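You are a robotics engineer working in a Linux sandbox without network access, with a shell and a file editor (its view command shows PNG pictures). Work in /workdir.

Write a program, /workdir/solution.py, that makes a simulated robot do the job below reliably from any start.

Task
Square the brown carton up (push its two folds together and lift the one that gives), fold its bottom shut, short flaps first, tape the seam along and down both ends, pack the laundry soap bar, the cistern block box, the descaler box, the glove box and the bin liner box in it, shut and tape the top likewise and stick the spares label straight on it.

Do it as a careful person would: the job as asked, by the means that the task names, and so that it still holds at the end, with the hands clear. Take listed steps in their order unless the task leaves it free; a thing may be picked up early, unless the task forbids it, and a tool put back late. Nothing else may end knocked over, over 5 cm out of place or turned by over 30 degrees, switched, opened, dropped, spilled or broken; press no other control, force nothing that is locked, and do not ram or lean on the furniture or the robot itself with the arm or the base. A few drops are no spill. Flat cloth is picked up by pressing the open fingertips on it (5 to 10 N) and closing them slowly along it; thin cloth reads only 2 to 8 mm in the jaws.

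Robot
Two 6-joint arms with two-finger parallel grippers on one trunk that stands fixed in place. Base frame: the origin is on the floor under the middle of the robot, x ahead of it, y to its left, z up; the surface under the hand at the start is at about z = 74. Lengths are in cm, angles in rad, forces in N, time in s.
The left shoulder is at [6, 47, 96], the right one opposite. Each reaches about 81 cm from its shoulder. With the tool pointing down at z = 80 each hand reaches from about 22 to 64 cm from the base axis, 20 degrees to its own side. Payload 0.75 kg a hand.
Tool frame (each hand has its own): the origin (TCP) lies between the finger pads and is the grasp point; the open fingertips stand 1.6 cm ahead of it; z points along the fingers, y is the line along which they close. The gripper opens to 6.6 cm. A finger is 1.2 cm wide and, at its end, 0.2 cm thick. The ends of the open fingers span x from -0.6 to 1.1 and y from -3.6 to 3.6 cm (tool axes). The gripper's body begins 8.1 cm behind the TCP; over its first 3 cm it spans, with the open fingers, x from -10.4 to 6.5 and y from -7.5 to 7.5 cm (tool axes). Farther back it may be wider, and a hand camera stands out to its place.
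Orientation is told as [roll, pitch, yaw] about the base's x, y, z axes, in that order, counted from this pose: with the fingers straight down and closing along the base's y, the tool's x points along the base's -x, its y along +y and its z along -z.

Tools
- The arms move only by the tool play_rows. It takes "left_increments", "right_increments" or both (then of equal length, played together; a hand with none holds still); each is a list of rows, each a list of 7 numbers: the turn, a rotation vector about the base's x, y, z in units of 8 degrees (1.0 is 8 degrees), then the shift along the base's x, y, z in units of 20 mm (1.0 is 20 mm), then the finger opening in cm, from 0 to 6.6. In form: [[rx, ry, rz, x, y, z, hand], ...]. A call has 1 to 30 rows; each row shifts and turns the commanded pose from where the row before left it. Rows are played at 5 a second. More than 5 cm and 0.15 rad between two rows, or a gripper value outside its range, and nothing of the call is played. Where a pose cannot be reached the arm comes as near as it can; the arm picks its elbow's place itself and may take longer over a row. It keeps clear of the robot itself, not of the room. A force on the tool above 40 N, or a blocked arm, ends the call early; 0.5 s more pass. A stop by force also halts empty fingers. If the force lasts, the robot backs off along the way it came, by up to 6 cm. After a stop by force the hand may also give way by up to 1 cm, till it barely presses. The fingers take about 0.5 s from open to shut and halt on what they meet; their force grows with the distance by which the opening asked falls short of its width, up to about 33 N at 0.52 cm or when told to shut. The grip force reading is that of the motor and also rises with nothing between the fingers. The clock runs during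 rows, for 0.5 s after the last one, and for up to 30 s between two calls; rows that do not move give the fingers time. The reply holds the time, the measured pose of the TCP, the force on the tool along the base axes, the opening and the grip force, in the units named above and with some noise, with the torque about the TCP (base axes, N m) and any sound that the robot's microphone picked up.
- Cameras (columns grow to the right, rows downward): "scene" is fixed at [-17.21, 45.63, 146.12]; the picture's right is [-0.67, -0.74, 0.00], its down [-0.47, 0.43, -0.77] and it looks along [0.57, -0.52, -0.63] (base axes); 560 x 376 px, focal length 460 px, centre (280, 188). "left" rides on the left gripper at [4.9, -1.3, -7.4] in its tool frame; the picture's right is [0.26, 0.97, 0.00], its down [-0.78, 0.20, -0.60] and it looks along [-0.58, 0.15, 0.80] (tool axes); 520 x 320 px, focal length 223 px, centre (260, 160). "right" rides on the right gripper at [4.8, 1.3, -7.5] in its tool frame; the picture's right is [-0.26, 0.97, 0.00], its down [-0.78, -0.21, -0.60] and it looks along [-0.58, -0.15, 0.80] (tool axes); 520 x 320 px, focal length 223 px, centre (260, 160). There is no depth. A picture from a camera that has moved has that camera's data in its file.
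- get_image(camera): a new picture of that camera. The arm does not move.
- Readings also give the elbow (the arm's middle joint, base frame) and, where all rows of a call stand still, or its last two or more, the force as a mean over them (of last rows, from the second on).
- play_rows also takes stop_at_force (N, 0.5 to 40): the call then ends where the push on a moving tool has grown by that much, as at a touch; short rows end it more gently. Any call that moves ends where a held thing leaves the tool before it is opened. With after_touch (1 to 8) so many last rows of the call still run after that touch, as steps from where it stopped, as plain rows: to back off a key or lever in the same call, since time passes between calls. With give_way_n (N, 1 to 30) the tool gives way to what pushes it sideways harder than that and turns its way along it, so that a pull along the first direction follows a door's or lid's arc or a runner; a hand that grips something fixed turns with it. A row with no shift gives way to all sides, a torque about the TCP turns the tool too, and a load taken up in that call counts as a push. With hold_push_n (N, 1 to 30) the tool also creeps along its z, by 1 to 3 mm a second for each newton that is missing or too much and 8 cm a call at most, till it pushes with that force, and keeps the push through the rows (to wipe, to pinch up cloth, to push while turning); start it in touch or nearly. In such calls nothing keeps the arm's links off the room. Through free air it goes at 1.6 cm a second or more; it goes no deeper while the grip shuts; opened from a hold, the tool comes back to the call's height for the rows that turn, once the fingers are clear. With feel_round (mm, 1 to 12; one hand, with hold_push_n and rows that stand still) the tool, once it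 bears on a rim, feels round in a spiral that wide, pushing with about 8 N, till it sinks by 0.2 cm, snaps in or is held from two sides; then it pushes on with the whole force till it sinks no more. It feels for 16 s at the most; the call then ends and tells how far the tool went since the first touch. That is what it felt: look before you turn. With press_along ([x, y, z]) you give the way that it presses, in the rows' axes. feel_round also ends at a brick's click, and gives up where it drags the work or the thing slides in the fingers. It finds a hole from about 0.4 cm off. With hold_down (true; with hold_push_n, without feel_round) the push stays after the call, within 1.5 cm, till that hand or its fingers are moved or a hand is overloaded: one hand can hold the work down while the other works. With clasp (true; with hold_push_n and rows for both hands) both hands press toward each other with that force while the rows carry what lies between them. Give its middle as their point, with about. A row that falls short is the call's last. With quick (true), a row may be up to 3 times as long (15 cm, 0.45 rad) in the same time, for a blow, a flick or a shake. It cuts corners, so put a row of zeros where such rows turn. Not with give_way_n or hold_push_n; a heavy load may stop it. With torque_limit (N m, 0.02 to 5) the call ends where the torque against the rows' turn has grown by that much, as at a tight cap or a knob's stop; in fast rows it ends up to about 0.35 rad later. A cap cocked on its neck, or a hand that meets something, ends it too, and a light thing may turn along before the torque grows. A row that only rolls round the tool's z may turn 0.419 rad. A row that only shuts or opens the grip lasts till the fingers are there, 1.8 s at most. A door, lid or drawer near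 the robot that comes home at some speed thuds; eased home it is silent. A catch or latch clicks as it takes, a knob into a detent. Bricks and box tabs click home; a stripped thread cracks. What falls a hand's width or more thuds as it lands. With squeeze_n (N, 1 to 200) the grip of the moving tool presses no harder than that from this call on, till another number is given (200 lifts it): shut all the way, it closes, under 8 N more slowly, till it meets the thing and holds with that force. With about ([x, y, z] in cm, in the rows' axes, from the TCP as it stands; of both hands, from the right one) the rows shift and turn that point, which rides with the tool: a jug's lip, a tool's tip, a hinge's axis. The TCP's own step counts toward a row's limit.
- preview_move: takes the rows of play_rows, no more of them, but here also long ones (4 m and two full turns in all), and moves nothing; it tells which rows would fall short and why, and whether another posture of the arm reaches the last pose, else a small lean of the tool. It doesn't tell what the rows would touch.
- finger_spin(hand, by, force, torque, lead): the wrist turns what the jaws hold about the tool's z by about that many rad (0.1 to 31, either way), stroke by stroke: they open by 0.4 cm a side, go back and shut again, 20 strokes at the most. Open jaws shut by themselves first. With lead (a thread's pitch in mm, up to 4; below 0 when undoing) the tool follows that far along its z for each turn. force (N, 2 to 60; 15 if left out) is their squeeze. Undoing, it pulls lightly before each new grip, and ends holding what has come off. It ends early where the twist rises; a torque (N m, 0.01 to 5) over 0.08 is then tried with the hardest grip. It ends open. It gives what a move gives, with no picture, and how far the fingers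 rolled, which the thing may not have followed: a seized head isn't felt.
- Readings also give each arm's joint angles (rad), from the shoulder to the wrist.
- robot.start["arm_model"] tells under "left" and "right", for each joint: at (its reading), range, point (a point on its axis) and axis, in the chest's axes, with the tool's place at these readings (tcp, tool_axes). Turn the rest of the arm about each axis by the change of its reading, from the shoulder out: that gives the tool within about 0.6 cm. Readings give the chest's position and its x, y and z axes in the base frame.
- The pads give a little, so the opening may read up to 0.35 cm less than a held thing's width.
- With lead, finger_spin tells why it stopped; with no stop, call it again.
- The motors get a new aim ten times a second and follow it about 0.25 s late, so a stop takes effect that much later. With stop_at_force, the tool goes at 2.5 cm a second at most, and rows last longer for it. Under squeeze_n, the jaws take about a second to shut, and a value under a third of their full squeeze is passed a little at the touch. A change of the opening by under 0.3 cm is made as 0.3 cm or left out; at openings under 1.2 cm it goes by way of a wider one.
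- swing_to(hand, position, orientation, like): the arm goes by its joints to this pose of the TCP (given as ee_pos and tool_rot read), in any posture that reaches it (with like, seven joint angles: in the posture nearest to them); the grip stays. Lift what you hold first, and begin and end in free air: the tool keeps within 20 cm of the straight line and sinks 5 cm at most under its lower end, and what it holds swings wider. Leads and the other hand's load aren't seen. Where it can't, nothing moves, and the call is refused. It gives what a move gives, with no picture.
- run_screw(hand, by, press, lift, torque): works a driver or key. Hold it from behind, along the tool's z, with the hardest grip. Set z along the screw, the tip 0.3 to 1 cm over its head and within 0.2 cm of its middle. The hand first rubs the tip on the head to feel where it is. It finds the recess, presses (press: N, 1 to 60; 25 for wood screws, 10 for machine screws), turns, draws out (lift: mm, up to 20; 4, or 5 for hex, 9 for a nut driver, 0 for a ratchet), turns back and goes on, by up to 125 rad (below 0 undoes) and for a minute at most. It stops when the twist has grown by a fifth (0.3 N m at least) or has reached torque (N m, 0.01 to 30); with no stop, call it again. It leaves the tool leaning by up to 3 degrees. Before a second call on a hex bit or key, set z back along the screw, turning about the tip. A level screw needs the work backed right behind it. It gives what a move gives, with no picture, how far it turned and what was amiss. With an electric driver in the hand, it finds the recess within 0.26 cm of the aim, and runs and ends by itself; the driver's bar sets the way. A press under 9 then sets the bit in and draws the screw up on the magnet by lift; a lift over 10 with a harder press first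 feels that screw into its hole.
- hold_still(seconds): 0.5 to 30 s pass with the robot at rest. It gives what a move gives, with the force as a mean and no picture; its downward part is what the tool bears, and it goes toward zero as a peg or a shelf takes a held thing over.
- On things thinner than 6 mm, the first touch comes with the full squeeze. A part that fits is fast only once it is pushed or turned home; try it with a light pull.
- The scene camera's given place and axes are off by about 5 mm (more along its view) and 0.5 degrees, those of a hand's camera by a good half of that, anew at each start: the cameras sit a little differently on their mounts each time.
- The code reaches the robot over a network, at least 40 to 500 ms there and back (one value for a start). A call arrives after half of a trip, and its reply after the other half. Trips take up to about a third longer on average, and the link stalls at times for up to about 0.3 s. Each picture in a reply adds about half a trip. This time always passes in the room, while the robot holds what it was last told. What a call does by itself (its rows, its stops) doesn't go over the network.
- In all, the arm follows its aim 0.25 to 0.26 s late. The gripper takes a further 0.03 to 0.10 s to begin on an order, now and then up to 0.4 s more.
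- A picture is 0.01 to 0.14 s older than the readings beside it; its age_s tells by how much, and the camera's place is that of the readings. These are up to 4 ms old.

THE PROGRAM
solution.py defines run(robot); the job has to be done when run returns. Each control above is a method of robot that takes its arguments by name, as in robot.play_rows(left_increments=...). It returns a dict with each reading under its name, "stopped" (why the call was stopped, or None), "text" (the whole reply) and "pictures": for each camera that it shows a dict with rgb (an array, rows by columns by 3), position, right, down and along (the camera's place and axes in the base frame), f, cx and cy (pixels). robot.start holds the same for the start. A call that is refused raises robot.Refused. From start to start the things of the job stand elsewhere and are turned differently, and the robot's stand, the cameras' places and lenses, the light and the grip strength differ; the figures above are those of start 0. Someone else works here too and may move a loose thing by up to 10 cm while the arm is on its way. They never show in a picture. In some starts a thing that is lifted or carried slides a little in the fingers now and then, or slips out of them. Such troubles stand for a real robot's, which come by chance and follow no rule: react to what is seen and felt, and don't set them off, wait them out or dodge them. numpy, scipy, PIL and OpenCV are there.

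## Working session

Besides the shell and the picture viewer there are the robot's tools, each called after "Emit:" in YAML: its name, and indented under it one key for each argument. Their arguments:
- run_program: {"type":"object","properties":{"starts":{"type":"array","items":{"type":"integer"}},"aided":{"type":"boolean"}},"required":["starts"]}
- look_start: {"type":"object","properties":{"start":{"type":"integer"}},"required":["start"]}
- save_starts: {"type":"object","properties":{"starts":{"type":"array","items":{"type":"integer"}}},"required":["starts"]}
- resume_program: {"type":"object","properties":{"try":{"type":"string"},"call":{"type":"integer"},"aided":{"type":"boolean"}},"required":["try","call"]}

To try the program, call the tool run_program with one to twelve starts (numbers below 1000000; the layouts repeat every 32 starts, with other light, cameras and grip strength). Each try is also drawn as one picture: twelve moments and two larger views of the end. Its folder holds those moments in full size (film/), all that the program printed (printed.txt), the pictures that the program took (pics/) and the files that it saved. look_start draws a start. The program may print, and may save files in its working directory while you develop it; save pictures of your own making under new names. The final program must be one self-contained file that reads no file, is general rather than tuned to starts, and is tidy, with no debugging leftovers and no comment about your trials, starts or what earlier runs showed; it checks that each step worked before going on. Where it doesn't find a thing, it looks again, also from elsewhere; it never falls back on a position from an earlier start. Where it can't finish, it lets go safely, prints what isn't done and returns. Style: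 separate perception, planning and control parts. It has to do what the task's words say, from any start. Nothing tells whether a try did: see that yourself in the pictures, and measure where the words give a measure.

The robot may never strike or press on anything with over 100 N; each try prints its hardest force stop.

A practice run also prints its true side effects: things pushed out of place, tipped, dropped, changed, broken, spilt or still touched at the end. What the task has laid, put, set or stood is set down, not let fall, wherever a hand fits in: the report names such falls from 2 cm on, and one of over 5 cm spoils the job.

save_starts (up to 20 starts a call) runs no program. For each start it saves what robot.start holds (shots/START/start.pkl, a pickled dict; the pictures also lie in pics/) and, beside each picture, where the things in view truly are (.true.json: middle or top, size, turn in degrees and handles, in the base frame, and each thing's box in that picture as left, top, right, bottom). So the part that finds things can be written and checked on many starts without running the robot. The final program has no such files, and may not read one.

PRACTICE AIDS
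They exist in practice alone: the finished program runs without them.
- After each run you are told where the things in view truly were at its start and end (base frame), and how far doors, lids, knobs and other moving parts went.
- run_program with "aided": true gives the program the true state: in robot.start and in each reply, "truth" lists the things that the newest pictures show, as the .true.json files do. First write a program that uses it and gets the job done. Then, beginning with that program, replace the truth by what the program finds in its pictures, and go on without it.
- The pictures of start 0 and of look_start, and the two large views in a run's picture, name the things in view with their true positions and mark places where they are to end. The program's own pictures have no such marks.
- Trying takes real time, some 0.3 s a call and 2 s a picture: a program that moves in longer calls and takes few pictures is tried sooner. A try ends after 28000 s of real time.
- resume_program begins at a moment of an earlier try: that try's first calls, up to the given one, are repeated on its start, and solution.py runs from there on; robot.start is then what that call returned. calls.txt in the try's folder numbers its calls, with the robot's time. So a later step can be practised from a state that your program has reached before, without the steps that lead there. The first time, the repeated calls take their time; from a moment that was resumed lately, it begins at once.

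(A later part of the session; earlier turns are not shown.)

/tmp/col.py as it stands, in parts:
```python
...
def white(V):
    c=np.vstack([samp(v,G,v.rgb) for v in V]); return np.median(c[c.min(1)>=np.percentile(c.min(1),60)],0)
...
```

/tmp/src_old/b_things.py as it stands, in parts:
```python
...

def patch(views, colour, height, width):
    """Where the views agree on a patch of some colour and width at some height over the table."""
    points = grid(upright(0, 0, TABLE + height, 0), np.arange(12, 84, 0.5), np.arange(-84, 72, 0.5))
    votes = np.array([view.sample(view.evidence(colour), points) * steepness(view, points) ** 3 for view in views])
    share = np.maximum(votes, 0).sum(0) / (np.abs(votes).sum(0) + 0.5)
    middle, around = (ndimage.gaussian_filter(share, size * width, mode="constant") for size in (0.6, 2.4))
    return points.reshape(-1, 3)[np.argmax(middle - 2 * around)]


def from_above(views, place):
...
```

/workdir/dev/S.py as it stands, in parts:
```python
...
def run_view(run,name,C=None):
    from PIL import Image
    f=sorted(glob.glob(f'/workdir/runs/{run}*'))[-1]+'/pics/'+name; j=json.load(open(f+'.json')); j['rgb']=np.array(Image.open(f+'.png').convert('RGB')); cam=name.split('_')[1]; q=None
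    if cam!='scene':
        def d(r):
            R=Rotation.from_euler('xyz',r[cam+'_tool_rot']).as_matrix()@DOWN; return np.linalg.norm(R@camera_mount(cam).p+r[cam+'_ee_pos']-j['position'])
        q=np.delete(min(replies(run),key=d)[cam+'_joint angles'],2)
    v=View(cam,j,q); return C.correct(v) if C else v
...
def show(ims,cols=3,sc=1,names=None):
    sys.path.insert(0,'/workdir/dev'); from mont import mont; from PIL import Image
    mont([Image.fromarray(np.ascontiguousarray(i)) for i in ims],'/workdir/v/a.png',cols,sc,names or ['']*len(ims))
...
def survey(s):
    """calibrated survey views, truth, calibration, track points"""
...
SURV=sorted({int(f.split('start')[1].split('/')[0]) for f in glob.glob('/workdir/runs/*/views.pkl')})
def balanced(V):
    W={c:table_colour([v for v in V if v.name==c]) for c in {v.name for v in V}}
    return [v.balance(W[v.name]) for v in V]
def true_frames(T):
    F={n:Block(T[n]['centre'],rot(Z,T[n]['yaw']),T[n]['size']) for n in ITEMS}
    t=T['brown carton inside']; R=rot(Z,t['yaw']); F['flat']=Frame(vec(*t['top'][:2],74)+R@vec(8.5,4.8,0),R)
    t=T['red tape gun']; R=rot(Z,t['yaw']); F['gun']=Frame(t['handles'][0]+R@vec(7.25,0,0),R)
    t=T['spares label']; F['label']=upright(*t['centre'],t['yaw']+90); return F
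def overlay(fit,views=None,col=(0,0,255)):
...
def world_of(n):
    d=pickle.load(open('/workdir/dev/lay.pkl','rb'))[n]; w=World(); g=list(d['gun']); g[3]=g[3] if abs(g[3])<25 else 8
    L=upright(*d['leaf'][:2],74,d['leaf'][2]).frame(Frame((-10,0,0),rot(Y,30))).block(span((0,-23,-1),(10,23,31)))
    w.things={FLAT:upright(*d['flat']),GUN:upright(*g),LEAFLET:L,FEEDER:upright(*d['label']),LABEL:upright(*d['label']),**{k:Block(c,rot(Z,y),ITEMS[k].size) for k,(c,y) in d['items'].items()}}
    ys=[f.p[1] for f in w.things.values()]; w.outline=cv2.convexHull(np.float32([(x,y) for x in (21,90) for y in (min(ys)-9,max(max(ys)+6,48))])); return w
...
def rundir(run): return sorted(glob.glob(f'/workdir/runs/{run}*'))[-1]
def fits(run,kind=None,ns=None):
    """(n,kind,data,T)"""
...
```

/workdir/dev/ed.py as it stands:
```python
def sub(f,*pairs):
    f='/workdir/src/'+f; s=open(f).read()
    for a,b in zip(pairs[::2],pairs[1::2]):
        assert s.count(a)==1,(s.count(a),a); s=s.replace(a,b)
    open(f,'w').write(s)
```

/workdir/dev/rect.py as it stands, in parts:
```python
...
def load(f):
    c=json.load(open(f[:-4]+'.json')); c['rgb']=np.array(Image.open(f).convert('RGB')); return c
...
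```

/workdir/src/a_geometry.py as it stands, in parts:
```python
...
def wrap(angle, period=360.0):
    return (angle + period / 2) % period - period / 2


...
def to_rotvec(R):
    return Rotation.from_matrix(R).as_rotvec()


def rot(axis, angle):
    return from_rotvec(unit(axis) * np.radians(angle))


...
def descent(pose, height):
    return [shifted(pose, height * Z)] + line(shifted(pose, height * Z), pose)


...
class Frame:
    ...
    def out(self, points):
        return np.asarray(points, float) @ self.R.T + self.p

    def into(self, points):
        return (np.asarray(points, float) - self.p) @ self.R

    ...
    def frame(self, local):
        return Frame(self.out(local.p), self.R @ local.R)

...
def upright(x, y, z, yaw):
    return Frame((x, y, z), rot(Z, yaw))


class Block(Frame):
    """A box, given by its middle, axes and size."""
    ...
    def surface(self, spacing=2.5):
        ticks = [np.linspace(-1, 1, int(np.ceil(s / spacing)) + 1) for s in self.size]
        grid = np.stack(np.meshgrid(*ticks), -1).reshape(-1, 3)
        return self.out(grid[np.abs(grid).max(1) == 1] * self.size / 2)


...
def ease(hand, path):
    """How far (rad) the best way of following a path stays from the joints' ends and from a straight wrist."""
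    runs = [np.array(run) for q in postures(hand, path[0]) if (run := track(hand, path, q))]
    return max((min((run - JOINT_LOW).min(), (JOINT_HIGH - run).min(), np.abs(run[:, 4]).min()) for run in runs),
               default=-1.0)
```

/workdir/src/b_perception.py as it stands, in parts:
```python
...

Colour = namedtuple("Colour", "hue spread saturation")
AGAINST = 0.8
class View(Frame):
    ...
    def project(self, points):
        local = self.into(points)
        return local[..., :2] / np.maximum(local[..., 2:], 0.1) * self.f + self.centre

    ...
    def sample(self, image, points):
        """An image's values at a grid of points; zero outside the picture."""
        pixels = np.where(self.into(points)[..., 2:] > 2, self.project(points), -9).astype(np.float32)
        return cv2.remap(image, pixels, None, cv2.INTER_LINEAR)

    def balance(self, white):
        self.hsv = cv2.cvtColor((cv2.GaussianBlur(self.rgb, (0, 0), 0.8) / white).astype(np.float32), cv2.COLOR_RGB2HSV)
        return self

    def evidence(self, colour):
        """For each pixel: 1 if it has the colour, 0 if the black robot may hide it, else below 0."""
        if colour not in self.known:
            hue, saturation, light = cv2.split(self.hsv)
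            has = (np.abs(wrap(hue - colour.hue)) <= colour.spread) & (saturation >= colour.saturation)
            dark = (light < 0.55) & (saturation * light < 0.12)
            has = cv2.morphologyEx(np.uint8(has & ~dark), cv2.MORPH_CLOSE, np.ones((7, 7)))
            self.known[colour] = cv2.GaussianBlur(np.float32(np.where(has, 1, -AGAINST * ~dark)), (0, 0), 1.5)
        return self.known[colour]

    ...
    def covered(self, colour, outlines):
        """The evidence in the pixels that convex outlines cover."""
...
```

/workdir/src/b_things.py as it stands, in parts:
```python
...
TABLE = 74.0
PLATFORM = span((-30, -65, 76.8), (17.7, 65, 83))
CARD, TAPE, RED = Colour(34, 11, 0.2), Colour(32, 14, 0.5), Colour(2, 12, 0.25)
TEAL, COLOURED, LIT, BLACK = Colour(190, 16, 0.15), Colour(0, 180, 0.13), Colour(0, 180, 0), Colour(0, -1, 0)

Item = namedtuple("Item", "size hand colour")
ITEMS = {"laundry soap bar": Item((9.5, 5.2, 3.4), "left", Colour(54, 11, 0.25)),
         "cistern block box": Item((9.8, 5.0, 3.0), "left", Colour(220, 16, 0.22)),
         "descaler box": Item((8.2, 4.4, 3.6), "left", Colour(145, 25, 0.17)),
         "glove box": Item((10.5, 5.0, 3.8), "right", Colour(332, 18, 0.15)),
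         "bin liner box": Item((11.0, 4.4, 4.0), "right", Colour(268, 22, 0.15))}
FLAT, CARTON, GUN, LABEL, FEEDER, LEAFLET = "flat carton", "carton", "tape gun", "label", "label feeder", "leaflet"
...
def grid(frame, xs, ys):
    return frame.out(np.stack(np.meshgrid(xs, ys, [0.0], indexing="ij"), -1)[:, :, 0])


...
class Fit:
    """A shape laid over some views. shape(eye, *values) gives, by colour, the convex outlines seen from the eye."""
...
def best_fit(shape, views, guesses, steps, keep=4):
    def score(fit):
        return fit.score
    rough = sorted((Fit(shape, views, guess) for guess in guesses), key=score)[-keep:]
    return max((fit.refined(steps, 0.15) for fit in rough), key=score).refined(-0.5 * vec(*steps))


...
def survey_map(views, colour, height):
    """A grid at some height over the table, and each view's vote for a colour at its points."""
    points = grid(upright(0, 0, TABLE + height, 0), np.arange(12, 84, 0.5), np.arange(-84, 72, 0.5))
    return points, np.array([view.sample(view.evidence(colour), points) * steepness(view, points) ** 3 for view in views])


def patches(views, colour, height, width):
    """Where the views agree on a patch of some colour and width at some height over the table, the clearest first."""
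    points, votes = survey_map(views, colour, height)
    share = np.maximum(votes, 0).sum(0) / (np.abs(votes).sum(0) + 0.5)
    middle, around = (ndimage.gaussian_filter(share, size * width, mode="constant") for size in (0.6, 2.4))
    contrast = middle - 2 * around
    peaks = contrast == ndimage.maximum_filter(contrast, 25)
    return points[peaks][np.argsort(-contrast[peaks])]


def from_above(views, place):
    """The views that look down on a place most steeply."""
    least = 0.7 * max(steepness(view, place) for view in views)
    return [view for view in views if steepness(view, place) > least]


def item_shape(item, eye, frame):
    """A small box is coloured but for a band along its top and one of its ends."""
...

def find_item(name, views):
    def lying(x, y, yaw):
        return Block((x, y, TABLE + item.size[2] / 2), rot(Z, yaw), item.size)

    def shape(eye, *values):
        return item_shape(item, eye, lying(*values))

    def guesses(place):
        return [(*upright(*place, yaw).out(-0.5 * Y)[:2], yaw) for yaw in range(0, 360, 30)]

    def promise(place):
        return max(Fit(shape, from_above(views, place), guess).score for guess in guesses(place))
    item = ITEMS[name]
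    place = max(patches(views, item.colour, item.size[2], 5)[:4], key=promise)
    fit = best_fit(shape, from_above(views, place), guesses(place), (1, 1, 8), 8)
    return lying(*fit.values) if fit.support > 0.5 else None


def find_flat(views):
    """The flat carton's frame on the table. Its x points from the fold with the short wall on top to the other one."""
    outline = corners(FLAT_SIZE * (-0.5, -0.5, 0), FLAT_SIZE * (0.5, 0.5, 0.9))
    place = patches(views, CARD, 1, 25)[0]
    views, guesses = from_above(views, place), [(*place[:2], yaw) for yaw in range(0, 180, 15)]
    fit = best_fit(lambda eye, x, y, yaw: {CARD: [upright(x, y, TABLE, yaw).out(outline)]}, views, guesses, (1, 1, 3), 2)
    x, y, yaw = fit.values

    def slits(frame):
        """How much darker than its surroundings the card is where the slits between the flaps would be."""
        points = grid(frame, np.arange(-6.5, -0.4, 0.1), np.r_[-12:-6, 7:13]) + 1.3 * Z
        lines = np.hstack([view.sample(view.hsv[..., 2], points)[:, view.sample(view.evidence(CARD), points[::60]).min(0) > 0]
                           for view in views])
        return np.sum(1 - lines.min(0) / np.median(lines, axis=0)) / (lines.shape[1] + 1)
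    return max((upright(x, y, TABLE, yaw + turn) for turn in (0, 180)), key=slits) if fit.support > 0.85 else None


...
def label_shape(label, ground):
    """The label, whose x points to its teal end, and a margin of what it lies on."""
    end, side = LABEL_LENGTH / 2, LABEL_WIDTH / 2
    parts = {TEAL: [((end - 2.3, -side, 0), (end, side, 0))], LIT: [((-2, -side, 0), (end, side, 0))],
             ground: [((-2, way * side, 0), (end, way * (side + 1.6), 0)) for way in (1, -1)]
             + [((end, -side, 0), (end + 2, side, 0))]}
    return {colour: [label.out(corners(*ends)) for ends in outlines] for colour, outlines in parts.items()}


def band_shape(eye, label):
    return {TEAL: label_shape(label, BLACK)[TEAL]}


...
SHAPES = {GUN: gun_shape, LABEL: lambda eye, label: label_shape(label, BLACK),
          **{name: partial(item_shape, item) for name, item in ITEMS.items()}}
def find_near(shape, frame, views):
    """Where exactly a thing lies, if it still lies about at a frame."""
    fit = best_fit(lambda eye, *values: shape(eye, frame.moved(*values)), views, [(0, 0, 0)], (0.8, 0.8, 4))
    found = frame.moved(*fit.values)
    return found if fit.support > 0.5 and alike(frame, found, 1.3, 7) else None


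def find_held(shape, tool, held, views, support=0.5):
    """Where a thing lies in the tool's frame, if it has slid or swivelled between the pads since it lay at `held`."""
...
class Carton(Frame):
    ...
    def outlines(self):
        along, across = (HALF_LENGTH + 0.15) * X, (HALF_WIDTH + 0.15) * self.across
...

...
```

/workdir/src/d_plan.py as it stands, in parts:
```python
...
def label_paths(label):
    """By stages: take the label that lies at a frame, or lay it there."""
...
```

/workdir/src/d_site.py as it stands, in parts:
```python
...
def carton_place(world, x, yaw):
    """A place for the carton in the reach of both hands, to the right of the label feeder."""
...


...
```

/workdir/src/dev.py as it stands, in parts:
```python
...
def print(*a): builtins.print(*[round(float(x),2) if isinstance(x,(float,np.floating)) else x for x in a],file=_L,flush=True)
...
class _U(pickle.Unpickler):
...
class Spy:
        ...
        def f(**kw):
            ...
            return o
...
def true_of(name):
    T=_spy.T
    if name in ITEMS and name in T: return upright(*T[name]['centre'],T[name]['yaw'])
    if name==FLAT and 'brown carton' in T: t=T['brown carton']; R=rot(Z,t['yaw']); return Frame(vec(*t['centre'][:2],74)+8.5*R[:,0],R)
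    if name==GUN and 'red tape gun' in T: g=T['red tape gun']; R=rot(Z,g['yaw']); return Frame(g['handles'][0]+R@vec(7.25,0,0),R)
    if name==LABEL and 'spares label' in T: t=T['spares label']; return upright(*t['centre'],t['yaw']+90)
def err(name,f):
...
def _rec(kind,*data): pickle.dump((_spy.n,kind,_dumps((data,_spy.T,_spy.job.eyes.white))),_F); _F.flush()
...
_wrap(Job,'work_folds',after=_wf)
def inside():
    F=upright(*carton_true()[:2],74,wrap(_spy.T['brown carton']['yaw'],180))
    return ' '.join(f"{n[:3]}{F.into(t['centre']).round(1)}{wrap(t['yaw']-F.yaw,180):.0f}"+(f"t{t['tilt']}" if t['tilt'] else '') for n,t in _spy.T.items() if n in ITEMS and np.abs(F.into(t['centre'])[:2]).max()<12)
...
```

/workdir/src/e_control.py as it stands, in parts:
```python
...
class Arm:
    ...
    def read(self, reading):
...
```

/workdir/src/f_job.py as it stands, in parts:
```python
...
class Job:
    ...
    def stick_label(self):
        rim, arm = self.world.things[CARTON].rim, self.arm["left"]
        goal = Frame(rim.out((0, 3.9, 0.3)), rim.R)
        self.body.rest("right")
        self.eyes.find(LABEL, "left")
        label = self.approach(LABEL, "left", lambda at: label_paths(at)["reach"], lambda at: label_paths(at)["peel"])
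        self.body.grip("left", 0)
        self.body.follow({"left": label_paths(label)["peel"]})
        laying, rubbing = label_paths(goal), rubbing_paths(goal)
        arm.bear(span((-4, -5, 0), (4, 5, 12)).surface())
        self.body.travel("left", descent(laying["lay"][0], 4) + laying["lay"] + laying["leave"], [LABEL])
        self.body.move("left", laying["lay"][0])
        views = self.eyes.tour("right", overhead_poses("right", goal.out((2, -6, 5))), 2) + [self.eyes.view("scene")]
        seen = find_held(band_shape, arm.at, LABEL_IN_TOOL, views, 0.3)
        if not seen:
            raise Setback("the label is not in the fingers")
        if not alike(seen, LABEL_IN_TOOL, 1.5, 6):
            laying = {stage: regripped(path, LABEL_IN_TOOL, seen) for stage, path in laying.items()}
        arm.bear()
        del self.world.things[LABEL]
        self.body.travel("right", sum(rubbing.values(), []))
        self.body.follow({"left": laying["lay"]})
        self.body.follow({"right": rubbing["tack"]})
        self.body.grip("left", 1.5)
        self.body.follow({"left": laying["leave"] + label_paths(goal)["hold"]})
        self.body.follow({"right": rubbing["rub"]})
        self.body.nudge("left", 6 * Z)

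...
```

View /workdir/v/a.png

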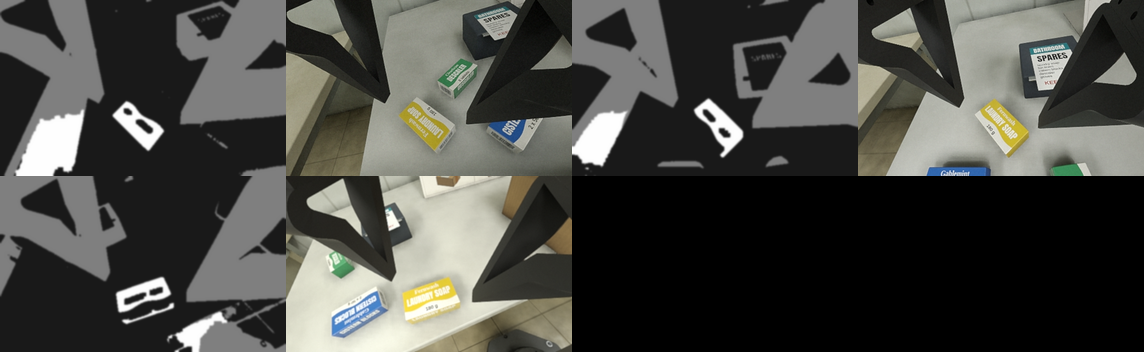

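```bash
cd /workdir && export OMP_NUM_THREADS=1 OPENBLAS_NUM_THREADS=1 && python3 - <<'E'
exec(open('/workdir/dev/S.py').read())
k='laundry soap bar'; it=ITEMS[k]; print(SURV)
for s in SURV[::2]:
    try: V,T,C,pts=survey(s)
    except Exception as e: continue
    V=balanced(V); F=true_frames(T)[k]; out=[]
    for cam in ('left','scene'):
        A,B=[],[]
        for v in V:
            if v.name!=cam: continue
            h,sa,l=cv2.split(v.hsv); has=(np.abs(h-54)<=11)&(sa>=.25)&~((l<.55)&(sa*l<.12))
            m=np.zeros(h.shape,np.uint8)
            if v.into(F.surface(50))[:,2].min()>2: cv2.fillConvexPoly(m,cv2.convexHull(np.int32(v.project(F.surface(50)))),1)
            m2=ndimage.binary_dilation(m,iterations=8)
            A.append(v.hsv[(np.abs(h-54)<=20)&(sa>=.25)&(m>0)&(l>.3)]); B.append(v.hsv[ndimage.binary_erosion(has&~m2,iterations=1)])
        A,B=np.vstack(A),np.vstack(B); f=lambda A:' '.join('-'.join(f'{x*m:.0f}' for x in np.percentile(A[:,i],(10,90))) for i,m in enumerate((1,100,100))) if len(A) else '-'
        out.append(f'{cam} soap {f(A)} | floor {len(B)//1000}k {f(B)}')
    print(s,' || '.join(out))
E
```

```text
[3, 5, 8, 10, 13, 16, 17, 20, 25, 29, 31]
3 left soap 49-52 29-72 63-106 | floor 0k 47-49 25-27 47-53 || scene soap 48-51 28-58 67-110 | floor 0k -
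8 left soap 48-51 30-70 69-109 | floor 10k 44-47 26-30 44-57 || scene soap 47-53 30-61 64-108 | floor 0k -
13 left soap 48-51 32-72 72-108 | floor 4k 44-46 26-28 46-54 || scene soap 47-50 28-61 71-112 | floor 1k 44-48 25-28 45-55
17 left soap 46-52 32-76 48-112 | floor 3k 44-47 27-33 41-65 || scene soap 48-51 29-63 72-110 | floor 0k 43-46 26-28 45-61
25 left soap 48-51 31-73 53-103 | floor 20k 45-48 26-29 45-63 || scene soap 45-50 29-62 56-103 | floor 0k -
31 left soap 48-51 29-67 59-122 | floor 12k 45-48 26-29 45-60 || scene soap 49-51 32-66 60-102 | floor 0k -
```

```bash
cd /workdir && export OMP_NUM_THREADS=1 OPENBLAS_NUM_THREADS=1 && PYTHONPATH=dev python3 - <<'E'
from ed import sub
s=open('src/b_things.py').read()
a=s.index('def patches('); b=s.index('def from_above')
s=s[:a]+'''def patch(views, colour, height, width):
    """Where the views agree on a patch of some colour and width at some height over the table."""
    points, votes = survey_map(views, colour, height)
    share = np.maximum(votes, 0).sum(0) / (np.abs(votes).sum(0) + 1)
    middle, around = (ndimage.gaussian_filter(share, size * width, mode="constant") for size in (0.6, 2.4))
    return points.reshape(-1, 3)[np.argmax(middle - 2 * around)]


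'''+s[b:]
a=s.index('def find_item('); b=s.index('def find_flat')
s=s[:a]+'''def find_item(name, views):
    def lying(x, y, yaw):
        return Block((x, y, TABLE + item.size[2] / 2), rot(Z, yaw), item.size)
    item = ITEMS[name]
    place = patch(views, item.colour, item.size[2], 5)
    guesses = [(*upright(*place, yaw).out(-0.5 * Y)[:2], yaw) for yaw in range(0, 360, 30)]
    fit = best_fit(lambda eye, *values: item_shape(item, eye, lying(*values)), from_above(views, place), guesses, (1, 1, 8), 8)
    return lying(*fit.values) if fit.support > 0.5 else None


'''+s[b:]
import re
s=re.sub(r'patches(\(.*\))\[0\]',r'patch\1',s)
open('src/b_things.py','w').write(s)
E
python3 - <<'E'
exec(open('/workdir/dev/S.py').read())
k='laundry soap bar'; D=[]
for s in SURV:
    V,T,C,pts=survey(s); D.append((s,balanced(V),T,None))
for run in ('104_start0','104_start1','104_start2','104_start3','104_start5','104_start7'):
    for n,kk,d,T in fits(run,[k,'near '+k]): D.append((run[-1],d[0],T,d[2] if len(d)>2 else None))
for sat in (.25,.35):
    ITEMS[k]=ITEMS[k]._replace(colour=Colour(54,11,sat)); it=ITEMS[k]; out=[]
    for s,V,T,fr in D:
        F=Block(T[k]['centre'],rot(Z,T[k]['yaw']),it.size)
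        o=find_near(partial(item_shape,it),fr,V) if fr else find_item(k,V); m=''
        if not fr:
            points,votes=survey_map(V,it.colour,it.size[2]); share=np.maximum(votes,0).sum(0)/(np.abs(votes).sum(0)+1)
            mm,a=(ndimage.gaussian_filter(share,s*5,mode='constant') for s in (.6,2.4)); c=mm-2*a; near=np.linalg.norm(points-F.p,axis=-1)<9; m=f' r{c[~near].max()/c[near].max():.1f}'
        out.append(f"{s}/{len(V)}:"+(f"{np.linalg.norm(o.p-F.p):.1f},{wrap(o.yaw-F.yaw):.0f} s{Fit(lambda e:item_shape(it,e,o),from_above(V,o.p),()).support:.2f}" if o else 'none')+m)
    print(sat,' | '.join(out))
E
```

```text
0.25 3/18:0.5,1 s0.85 r0.4 | 5/22:0.7,1 s0.76 r0.7 | 8/22:0.3,-0 s0.87 r0.4 | 10/18:0.2,0 s0.74 r0.3 | 13/22:0.3,-0 s0.84 r0.5 | 16/22:0.2,-1 s0.87 r0.4 | 17/18:0.1,1 s0.82 r0.3 | 20/22:0.2,0 s0.90 r0.5 | 25/22:0.5,0 s0.90 r0.3 | 29/22:0.5,0 s0.85 r0.4 | 31/22:0.6,1 s0.84 r0.5 | 0/21:0.6,-0 s0.90 r0.2 | 0/40:0.6,-0 s0.90 r0.1 | 1/21:0.5,0 s0.89 r0.1 | 1/1:0.7,0 s0.89 | 1/1:0.6,0 s0.89 | 1/1:0.6,0 s0.88 | 1/3:0.7,0 s0.87 r0.7 | 1/1:0.6,-0 s0.87 | 1/1:0.6,-1 s0.84 | 2/21:0.8,-0 s0.85 r0.4 | 2/1:0.7,1 s0.90 | 2/1:0.7,1 s0.92 | 2/1:0.8,1 s0.90 | 2/3:0.7,-0 s0.80 r1.0 | 3/21:0.5,1 s0.87 r0.3 | 3/1:0.6,1 s0.89 | 3/1:0.5,1 s0.88 | 3/1:0.5,0 s0.86 | 5/21:0.7,-0 s0.76 r0.6 | 5/1:0.7,-1 s0.81 | 5/1:0.7,0 s0.80 | 5/1:0.6,-0 s0.80 | 5/3:0.7,-1 s0.74 r0.9 | 7/21:0.3,-1 s0.89 r0.4 | 7/1:0.2,-0 s0.94 | 7/1:0.1,0 s0.92 | 7/1:0.4,0 s0.92
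0.35 3/18:0.5,1 s0.71 r0.0 | 5/22:0.8,0 s0.66 r0.2 | 8/22:0.4,-0 s0.73 r0.0 | 10/18:0.2,-0 s0.64 r0.1 | 13/22:0.3,-0 s0.74 r0.0 | 16/22:0.2,-1 s0.79 r0.0 | 17/18:0.0,1 s0.75 r0.5 | 20/22:0.3,1 s0.84 r0.0 | 25/22:0.5,-0 s0.80 r0.0 | 29/22:0.6,0 s0.77 r0.0 | 31/22:0.6,1 s0.73 r0.0 | 0/21:0.6,-1 s0.83 r0.0 | 0/40:0.6,-0 s0.84 r0.1 | 1/21:0.6,0 s0.80 r0.1 | 1/1:0.6,0 s0.81 | 1/1:0.6,0 s0.81 | 1/1:0.6,0 s0.80 | 1/3:0.6,-0 s0.82 r0.1 | 1/1:0.5,-0 s0.78 | 1/1:0.6,-0 s0.80 | 2/21:0.8,-1 s0.74 r0.0 | 2/1:0.7,1 s0.87 | 2/1:0.7,2 s0.89 | 2/1:0.8,0 s0.85 | 2/3:0.7,0 s0.70 r0.0 | 3/21:0.5,2 s0.74 r0.0 | 3/1:0.6,1 s0.81 | 3/1:0.5,1 s0.79 | 3/1:0.4,0 s0.80 | 5/21:0.7,0 s0.66 r0.2 | 5/1:0.7,-0 s0.75 | 5/1:0.7,0 s0.74 | 5/1:0.6,0 s0.75 | 5/3:0.7,-1 s0.62 r0.0 | 7/21:0.2,-1 s0.81 r0.0 | 7/1:0.2,0 s0.84 | 7/1:0.1,0 s0.86 | 7/1:0.4,0 s0.82
```

```bash
cd /workdir && export OMP_NUM_THREADS=1 OPENBLAS_NUM_THREADS=1 && PYTHONPATH=dev python3 - <<'E'
from ed import sub
sub('b_things.py','Colour(54, 11, 0.25)','Colour(54, 11, 0.33)','return lying(*fit.values) if fit.support > 0.5 else None','return lying(*fit.values) if fit.support > 0.45 else None')
sub('dev.py','def inside():','''_fl=find_label
def find_label(views,*a):
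    o=_fl(views,*a); _rec('stuck',views,o); print('   L',fr(o),err(LABEL,o)); return o
def inside():''')
E
python3 - <<'E'
exec(open('/workdir/dev/S.py').read())
f=open(rundir('104_start1')+'/states.pkl','rb')
while 1:
    n,s=pickle.load(f)
    if n==593: break
J,T=_U(io.BytesIO(zlib.decompress(s))).load()
V=[run_view('104_start1',n,J.body.calibration) for n in ('653_right','655_right','657_scene')]; V=[v.balance(J.eyes.white[v.name]) for v in V]
print(patch(V,TEAL,11.05,3),T['spares label']['centre'],T['spares label']['yaw']); o=find_label(V,11.05,CARD); print(o and (o.p,o.yaw))
ims=overlay(Fit(lambda e:label_shape(o,CARD),V,()))
for n,k,(W,o),T in fits('104_start0','label'): print(len(W),patch(W,TEAL,7.5,3),T['spares label']['centre'],o and o.p, (x:=find_label(W)) and x.p)
for n,k,(W,o,g),T in fits('104_start1','carton',[605]): print(o.rim.p,o.yaw); ims+=overlay(Fit(lambda e:{CARD:o.outlines()},W,()))[::2]
show(ims,3,.8)
E
```

```text
[45.5   0.5  85.05] [41.5, -2.0, 85.0] -90.0
NoneTraceback (most recent call last):
  File "<stdin>", line 9, in <module>
  File "<string>", line 540, in __init__
  File "<stdin>", line 9, in <lambda>
  File "<string>", line 648, in label_shape
AttributeError: 'NoneType' object has no attribute 'out'
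```

View /workdir/v/a.png

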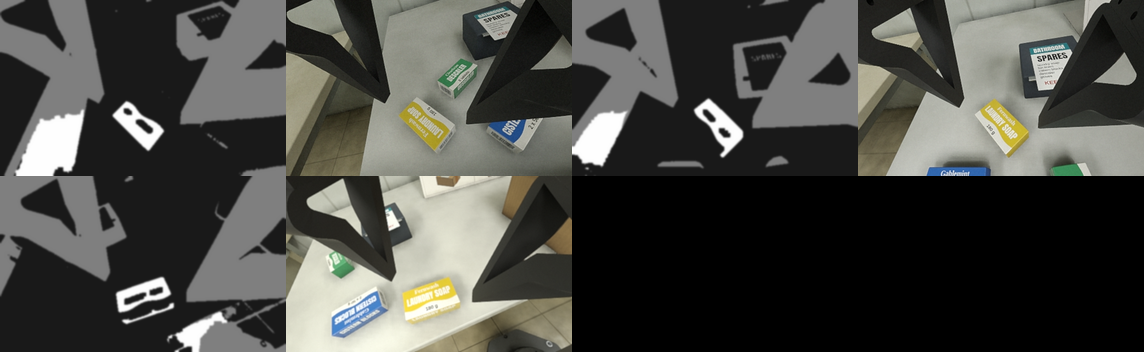

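```bash
cd /workdir && export OMP_NUM_THREADS=1 OPENBLAS_NUM_THREADS=1 && cat >> dev/S.py <<'E'
def state(run,k):
    f=open(rundir(run)+'/states.pkl','rb')
    while 1:
        n,s=pickle.load(f)
        if n==k: return _U(io.BytesIO(zlib.decompress(s))).load()
def ev(v,c):
    e=np.dstack([np.uint8(127+127*v.evidence(c))]*3); return e if v.name=='scene' else e[::-1,::-1]
E
python3 - <<'E'
exec(open('/workdir/dev/S.py').read())
J,T=state('104_start1',593)
V=[run_view('104_start1',n,J.body.calibration) for n in ('653_right','655_right','657_scene')]; V=[v.balance(J.eyes.white[v.name]) for v in V]
o=upright(*T['spares label']['centre'],0)
ims=overlay(Fit(lambda e:label_shape(o,CARD),V,()))[:2]+[ev(V[0],TEAL),ev(V[0],CARD)]
def hs(V,o):
  for v in from_above(V,o.p):
    h=v.sample(v.hsv,grid(o,np.arange(3.8,5.4,.1),np.arange(-3,3,.1))).reshape(-1,3)
    if h[:,2].min()>0: print('   ',v.name,*np.percentile(h,(10,50,90),axis=0).T)
hs(V,o)
for n,k,(W,o),T in fits('104_start0','label'):
    print(len(W),patch(W,TEAL,7.5,3),T['spares label']['centre'],o and o.p, (x:=find_label(W)) and x.p)
    if len(W)==21:
        o=upright(*T['spares label']['centre'],T['spares label']['yaw']+90); hs(W,o); U=[v for v in from_above(W,o.p) if len(v.covered(TEAL,label_shape(o,BLACK)[TEAL]))>50][:4]; ims+=overlay(Fit(lambda e:label_shape(o,BLACK),U,()))
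show(ims,4,.65)
E
```

```text
    right [ 41.38 193.48 211.6 ] [0.05 0.15 0.44] [0.7  0.96 1.14]
    right [ 44.99 191.5  209.72] [0.05 0.16 0.36] [0.56 0.77 0.98]
    scene [ 66.3  190.63 201.48] [0.12 0.2  0.3 ] [0.65 0.86 1.08]
21 [63.5 21.  81.5] [57.9, 20.6, 81.5] None None
    left [ 73.93 188.11 225.44] [0.02 0.04 0.19] [0.19 0.26 1.03]
    left [ 79.69 140.04 236.51] [0.02 0.04 0.06] [0.14 0.19 0.21]
    left [187.12 192.46 203.53] [0.05 0.14 0.44] [0.69 0.94 1.07]
    left [188.49 192.03 197.5 ] [0.08 0.14 0.28] [0.8  1.02 1.11]
    left [166.86 196.87 218.28] [0.03 0.05 0.07] [0.22 0.23 0.24]
    left [197.99 212.3  226.62] [0.04 0.06 0.07] [0.3  0.35 0.38]
    scene [192.78 196.64 200.74] [0.09 0.12 0.14] [0.89 0.99 1.06]
40 [63.5 21.  81.5] [57.9, 20.6, 81.5] [58.13 20.33 81.5 ] [58.19 20.31 81.5 ]
```

View /workdir/v/a.png

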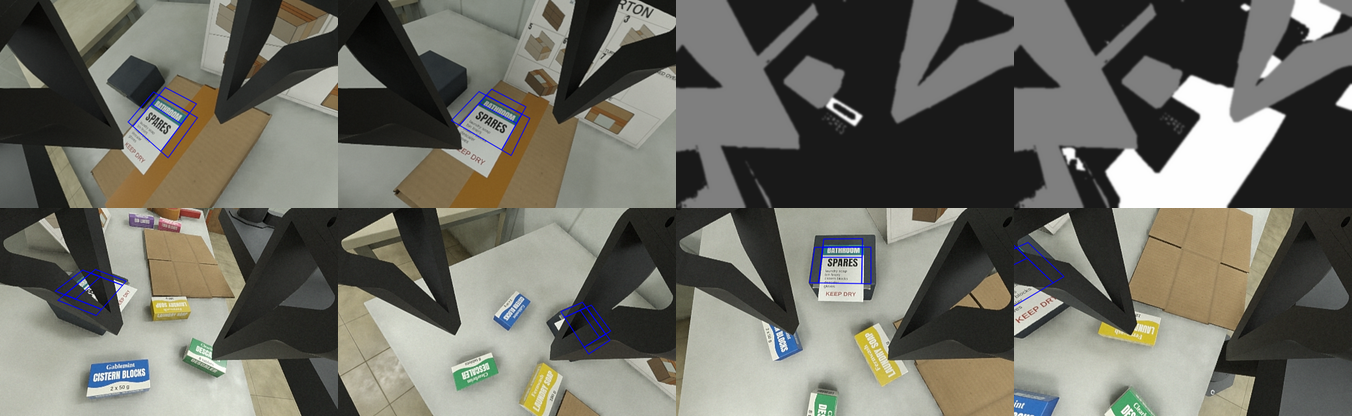

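```bash
cd /workdir && export OMP_NUM_THREADS=1 OPENBLAS_NUM_THREADS=1 && PYTHONPATH=dev python3 - <<'E'
from ed import sub
sub('b_perception.py','Colour = namedtuple("Colour", "hue spread saturation")','Colour = namedtuple("Colour", "hue spread saturation negated", defaults=[False])',
'has = (np.abs(wrap(hue - colour.hue)) <= colour.spread) & (saturation >= colour.saturation)','has = (np.abs(wrap(hue - colour.hue)) <= colour.spread) & (saturation >= colour.saturation) ^ colour.negated')
sub('b_things.py','''CARD, TAPE, RED = Colour(34, 11, 0.2), Colour(32, 14, 0.5), Colour(2, 12, 0.25)
TEAL, COLOURED, LIT, BLACK = Colour(190, 16, 0.15), Colour(0, 180, 0.13), Colour(0, 180, 0), Colour(0, -1, 0)''','''CARD, RED, TEAL = Colour(34, 11, 0.2), Colour(2, 12, 0.25), Colour(190, 14, 0.09)
COLOURED, BLACK = Colour(0, 180, 0.13), Colour(0, -1, 0)''',
'''    parts = {TEAL: [((end - 2.3, -side, 0), (end, side, 0))], LIT: [((-2, -side, 0), (end, side, 0))],
''','''    parts = {TEAL: [((end - 2.3, -side, 0), (end, side, 0))],
             ground._replace(negated=True): [((-2, -side, 0), (end, side, 0))],
''')
E
python3 - <<'E'
exec(open('/workdir/dev/S.py').read())
J,T=state('104_start1',593)
V=[run_view('104_start1',n,J.body.calibration) for n in ('653_right','655_right','657_scene')]; V=[v.balance(J.eyes.white[v.name]) for v in V]
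o=find_label(V,11.05,CARD); print(o and (o.p,o.yaw),T['spares label']['centre'])
D=[]
for s in SURV:
    V,T,C,pts=survey(s); D.append((s,balanced(V),T,None))
for run in ('104_start0','104_start1','104_start2','104_start3','104_start5','104_start7'):
    for n,kk,d,T in fits(run,[LABEL,'near '+LABEL]): D.append((run[-1],d[0],T,d[2] if len(d)>2 else None))
out=[]
for s,V,T,fr in D:
    F=upright(*T['spares label']['centre'],T['spares label']['yaw']+90)
    o=find_near(SHAPES[LABEL],fr,V) if fr else find_label(V); m=''
    if not fr:
        points,votes=survey_map(V,TEAL,7.5); share=np.maximum(votes,0).sum(0)/(np.abs(votes).sum(0)+1)
        mm,a=(ndimage.gaussian_filter(share,s*3,mode='constant') for s in (.6,2.4)); c=mm-2*a; near=np.linalg.norm(points-F.p,axis=-1)<11; m=f' r{c[~near].max()/c[near].max():.1f}'
        TF=true_frames(T); m+=' '+' '.join(f'{np.linalg.norm(x.p-TF[k].p):.1f}' if (x:=f(V)) else 'none' for k,f in (('flat',find_flat),('gun',find_gun)))
    out.append(f"{s}/{len(V)}:"+(f"{(o.p-F.p)[:2].round(1)},{wrap(o.yaw-F.yaw):.0f} s{Fit(lambda e:band_shape(e,o),from_above(V,o.p),()).support:.2f}" if o else 'none')+m)
print(' | '.join(out))
print([round(carton_place(world_of(n),40.7,-3).p[1],1) for n in range(32)])
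for y in (-2,-4,-6,-8):
    g=upright(40.7,y,85.1,-3); L=label_paths(g); print(y,round(ease('left',descent(L['lay'][0],4)+L['lay']+L['leave']+L['hold']),2),end='; ')
E
```

```text
(array([40.86, -2.07, 85.05]), np.float64(-1.2405179251242942)) [41.5, -2.0, 85.0]
3/18:[-0.5 -0.1],-1 s0.99 r0.0 0.5 0.2 | 5/22:[-0.5  0.1],-0 s0.98 r0.0 0.7 0.7 | 8/22:[0.2 0. ],-0 s0.94 r0.0 0.3 0.3 | 10/18:[-0.1  0.2],-0 s0.88 r0.0 0.3 0.4 | 13/22:[ 0.5 -0. ],-0 s0.98 r0.0 0.4 0.3 | 16/22:[ 0.4 -0.4],-2 s0.91 r0.0 0.5 0.6 | 17/18:[ 0.2 -0. ],0 s0.90 r0.0 0.3 0.3 | 20/22:[0.5 0.1],0 s0.96 r0.0 0.6 0.5 | 25/22:[ 0.5 -0. ],0 s0.93 r0.0 0.2 0.2 | 29/22:[ 0.3 -0.4],0 s0.96 r0.0 0.6 0.4 | 31/22:[0.8 0. ],-1 s0.98 r0.0 0.6 0.5 | 0/21:none r0.0 0.5 0.4 | 0/40:[ 0.2 -0.3],-1 s0.91 r0.0 0.5 0.4 | 1/21:[-0.6 -0.1],0 s0.96 r0.0 0.7 0.5 | 1/3:[-0.6  0. ],-0 s0.95 r0.0 none 4.0 | 1/1:[-1.2 -0.3],-0 s0.88 | 1/1:[-1.7 -0.3],0 s0.75 | 2/21:[0.8 0.2],-2 s0.95 r0.0 0.9 1.2 | 3/21:[-0.5 -0.1],-0 s0.97 r0.0 0.4 0.2 | 5/21:[-0.4  0. ],1 s0.98 r0.0 0.7 0.7 | 7/21:[ 0.3 -0.2],-0 s0.99 r0.0 0.3 0.2
[np.float64(-6.5), np.float64(-6.5), np.float64(-6.5), np.float64(-6.5), np.float64(-6.5), np.float64(-6.5), np.float64(-6.5), np.float64(-6.5), np.float64(-6.5), np.float64(-6.5), np.float64(-6.5), np.float64(-6.5), np.float64(-6.5), np.float64(-6.5), np.float64(-6.5), np.float64(-6.5), np.float64(-8.6), np.float64(-6.5), np.float64(-6.5), np.float64(-6.5), np.float64(-6.5), np.float64(-6.5), np.float64(-6.5), np.float64(-6.5), np.float64(-6.5), np.float64(-6.5), np.float64(-6.5), np.float64(-6.5), np.float64(-6.5), np.float64(-6.5), np.float64(-6.5), np.float64(-8.6)]
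-2 0.41; -4 0.35; -6 0.29; -8 0.22; 
```

```bash
cd /workdir && export OMP_NUM_THREADS=1 OPENBLAS_NUM_THREADS=1 && PYTHONPATH=dev python3 - <<'E'
from ed import sub
sub('b_perception.py','Colour = namedtuple("Colour", "hue spread saturation negated", defaults=[False])','Colour = namedtuple("Colour", "hue spread saturation")',
' ^ colour.negated','')
sub('b_things.py','''             ground._replace(negated=True): [((-2, -side, 0), (end, side, 0))],
''','','The label, whose x points to its teal end, and a margin of what it lies on.','The teal band at the end of the label to which its x points, and a margin of what the label lies on.')
sub('f_job.py','rim.out((0, 3.9, 0.3))','rim.out((0, 2.5, 0.3))')
E
cat > /tmp/lab.py <<'E'
exec(open('/workdir/dev/S.py').read())
J,T=state('104_start1',593)
V=[run_view('104_start1',n,J.body.calibration) for n in ('653_right','655_right','657_scene')]; V=[v.balance(J.eyes.white[v.name]) for v in V]
o=find_label(V,11.05,CARD); print(o and (o.p,o.yaw),T['spares label']['centre'])
D=[]
for s in SURV:
    V,T,C,pts=survey(s); D.append((s,balanced(V),T,None))
for run in ('104_start0','104_start1','104_start2','104_start3','104_start5','104_start7'):
    for n,kk,d,T in fits(run,[LABEL,'near '+LABEL]): D.append((run[-1],d[0],T,d[2] if len(d)>2 else None))
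out=[]
for s,V,T,fr in D:
    F=upright(*T['spares label']['centre'],T['spares label']['yaw']+90)
    o=find_near(SHAPES[LABEL],fr,V) if fr else find_label(V)
    out.append(f"{s}/{len(V)}:"+(f"{(o.p-F.p)[:2].round(1)},{wrap(o.yaw-F.yaw):.0f} s{Fit(lambda e:band_shape(e,o),from_above(V,o.p),()).support:.2f}" if o else 'none'))
print(' | '.join(out))
for n,k,(V,o,tool,held),T in fits('104_start1','held'):
    if n>565: o=find_held(band_shape,tool,held,V,.3); print(n,o.p-held.p,np.degrees(to_rotvec(o.R@held.R.T)),Fit(lambda e:band_shape(e,tool.frame(o)),V,()).support)
E
python3 /tmp/lab.py
```

```text
(array([41.02, -2.33, 85.05]), np.float64(0.01978245106883771)) [41.5, -2.0, 85.0]
3/18:[-0.3 -0. ],-1 s0.99 | 5/22:[-0.4  0.1],-0 s0.98 | 8/22:[0.4 0. ],-1 s0.94 | 10/18:[-0.1  0.2],1 s0.88 | 13/22:[ 0.6 -0. ],-0 s0.98 | 16/22:[ 0.5 -0.4],-2 s0.91 | 17/18:[ 0.2 -0.1],1 s0.90 | 20/22:[0.6 0.2],-1 s0.97 | 25/22:[0.6 0. ],0 s0.93 | 29/22:[ 0.5 -0.3],-0 s0.97 | 31/22:[0.9 0. ],-2 s0.98 | 0/21:[ 0.6 -0.4],-0 s0.97 | 0/40:[ 0.6 -0.4],-0 s0.96 | 1/21:[-0.5 -0. ],-1 s0.96 | 1/3:[-0.5 -0. ],0 s0.95 | 1/1:[-0.7 -0.3],-0 s0.94 | 1/1:[-0.9 -0.4],-4 s0.94 | 2/21:[1.  0.2],-2 s0.96 | 3/21:[-0.2 -0.1],-1 s0.99 | 5/21:[-0.3  0.1],-0 s0.99 | 7/21:[ 0.3 -0.2],-0 s0.99
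583 [-1.35  0.    0.39] [ 0.    0.21 -0.  ] 0.8970917225950783
```

```bash
cd /workdir && dev/all "" "" 0 3
```

```text
(no output)
```

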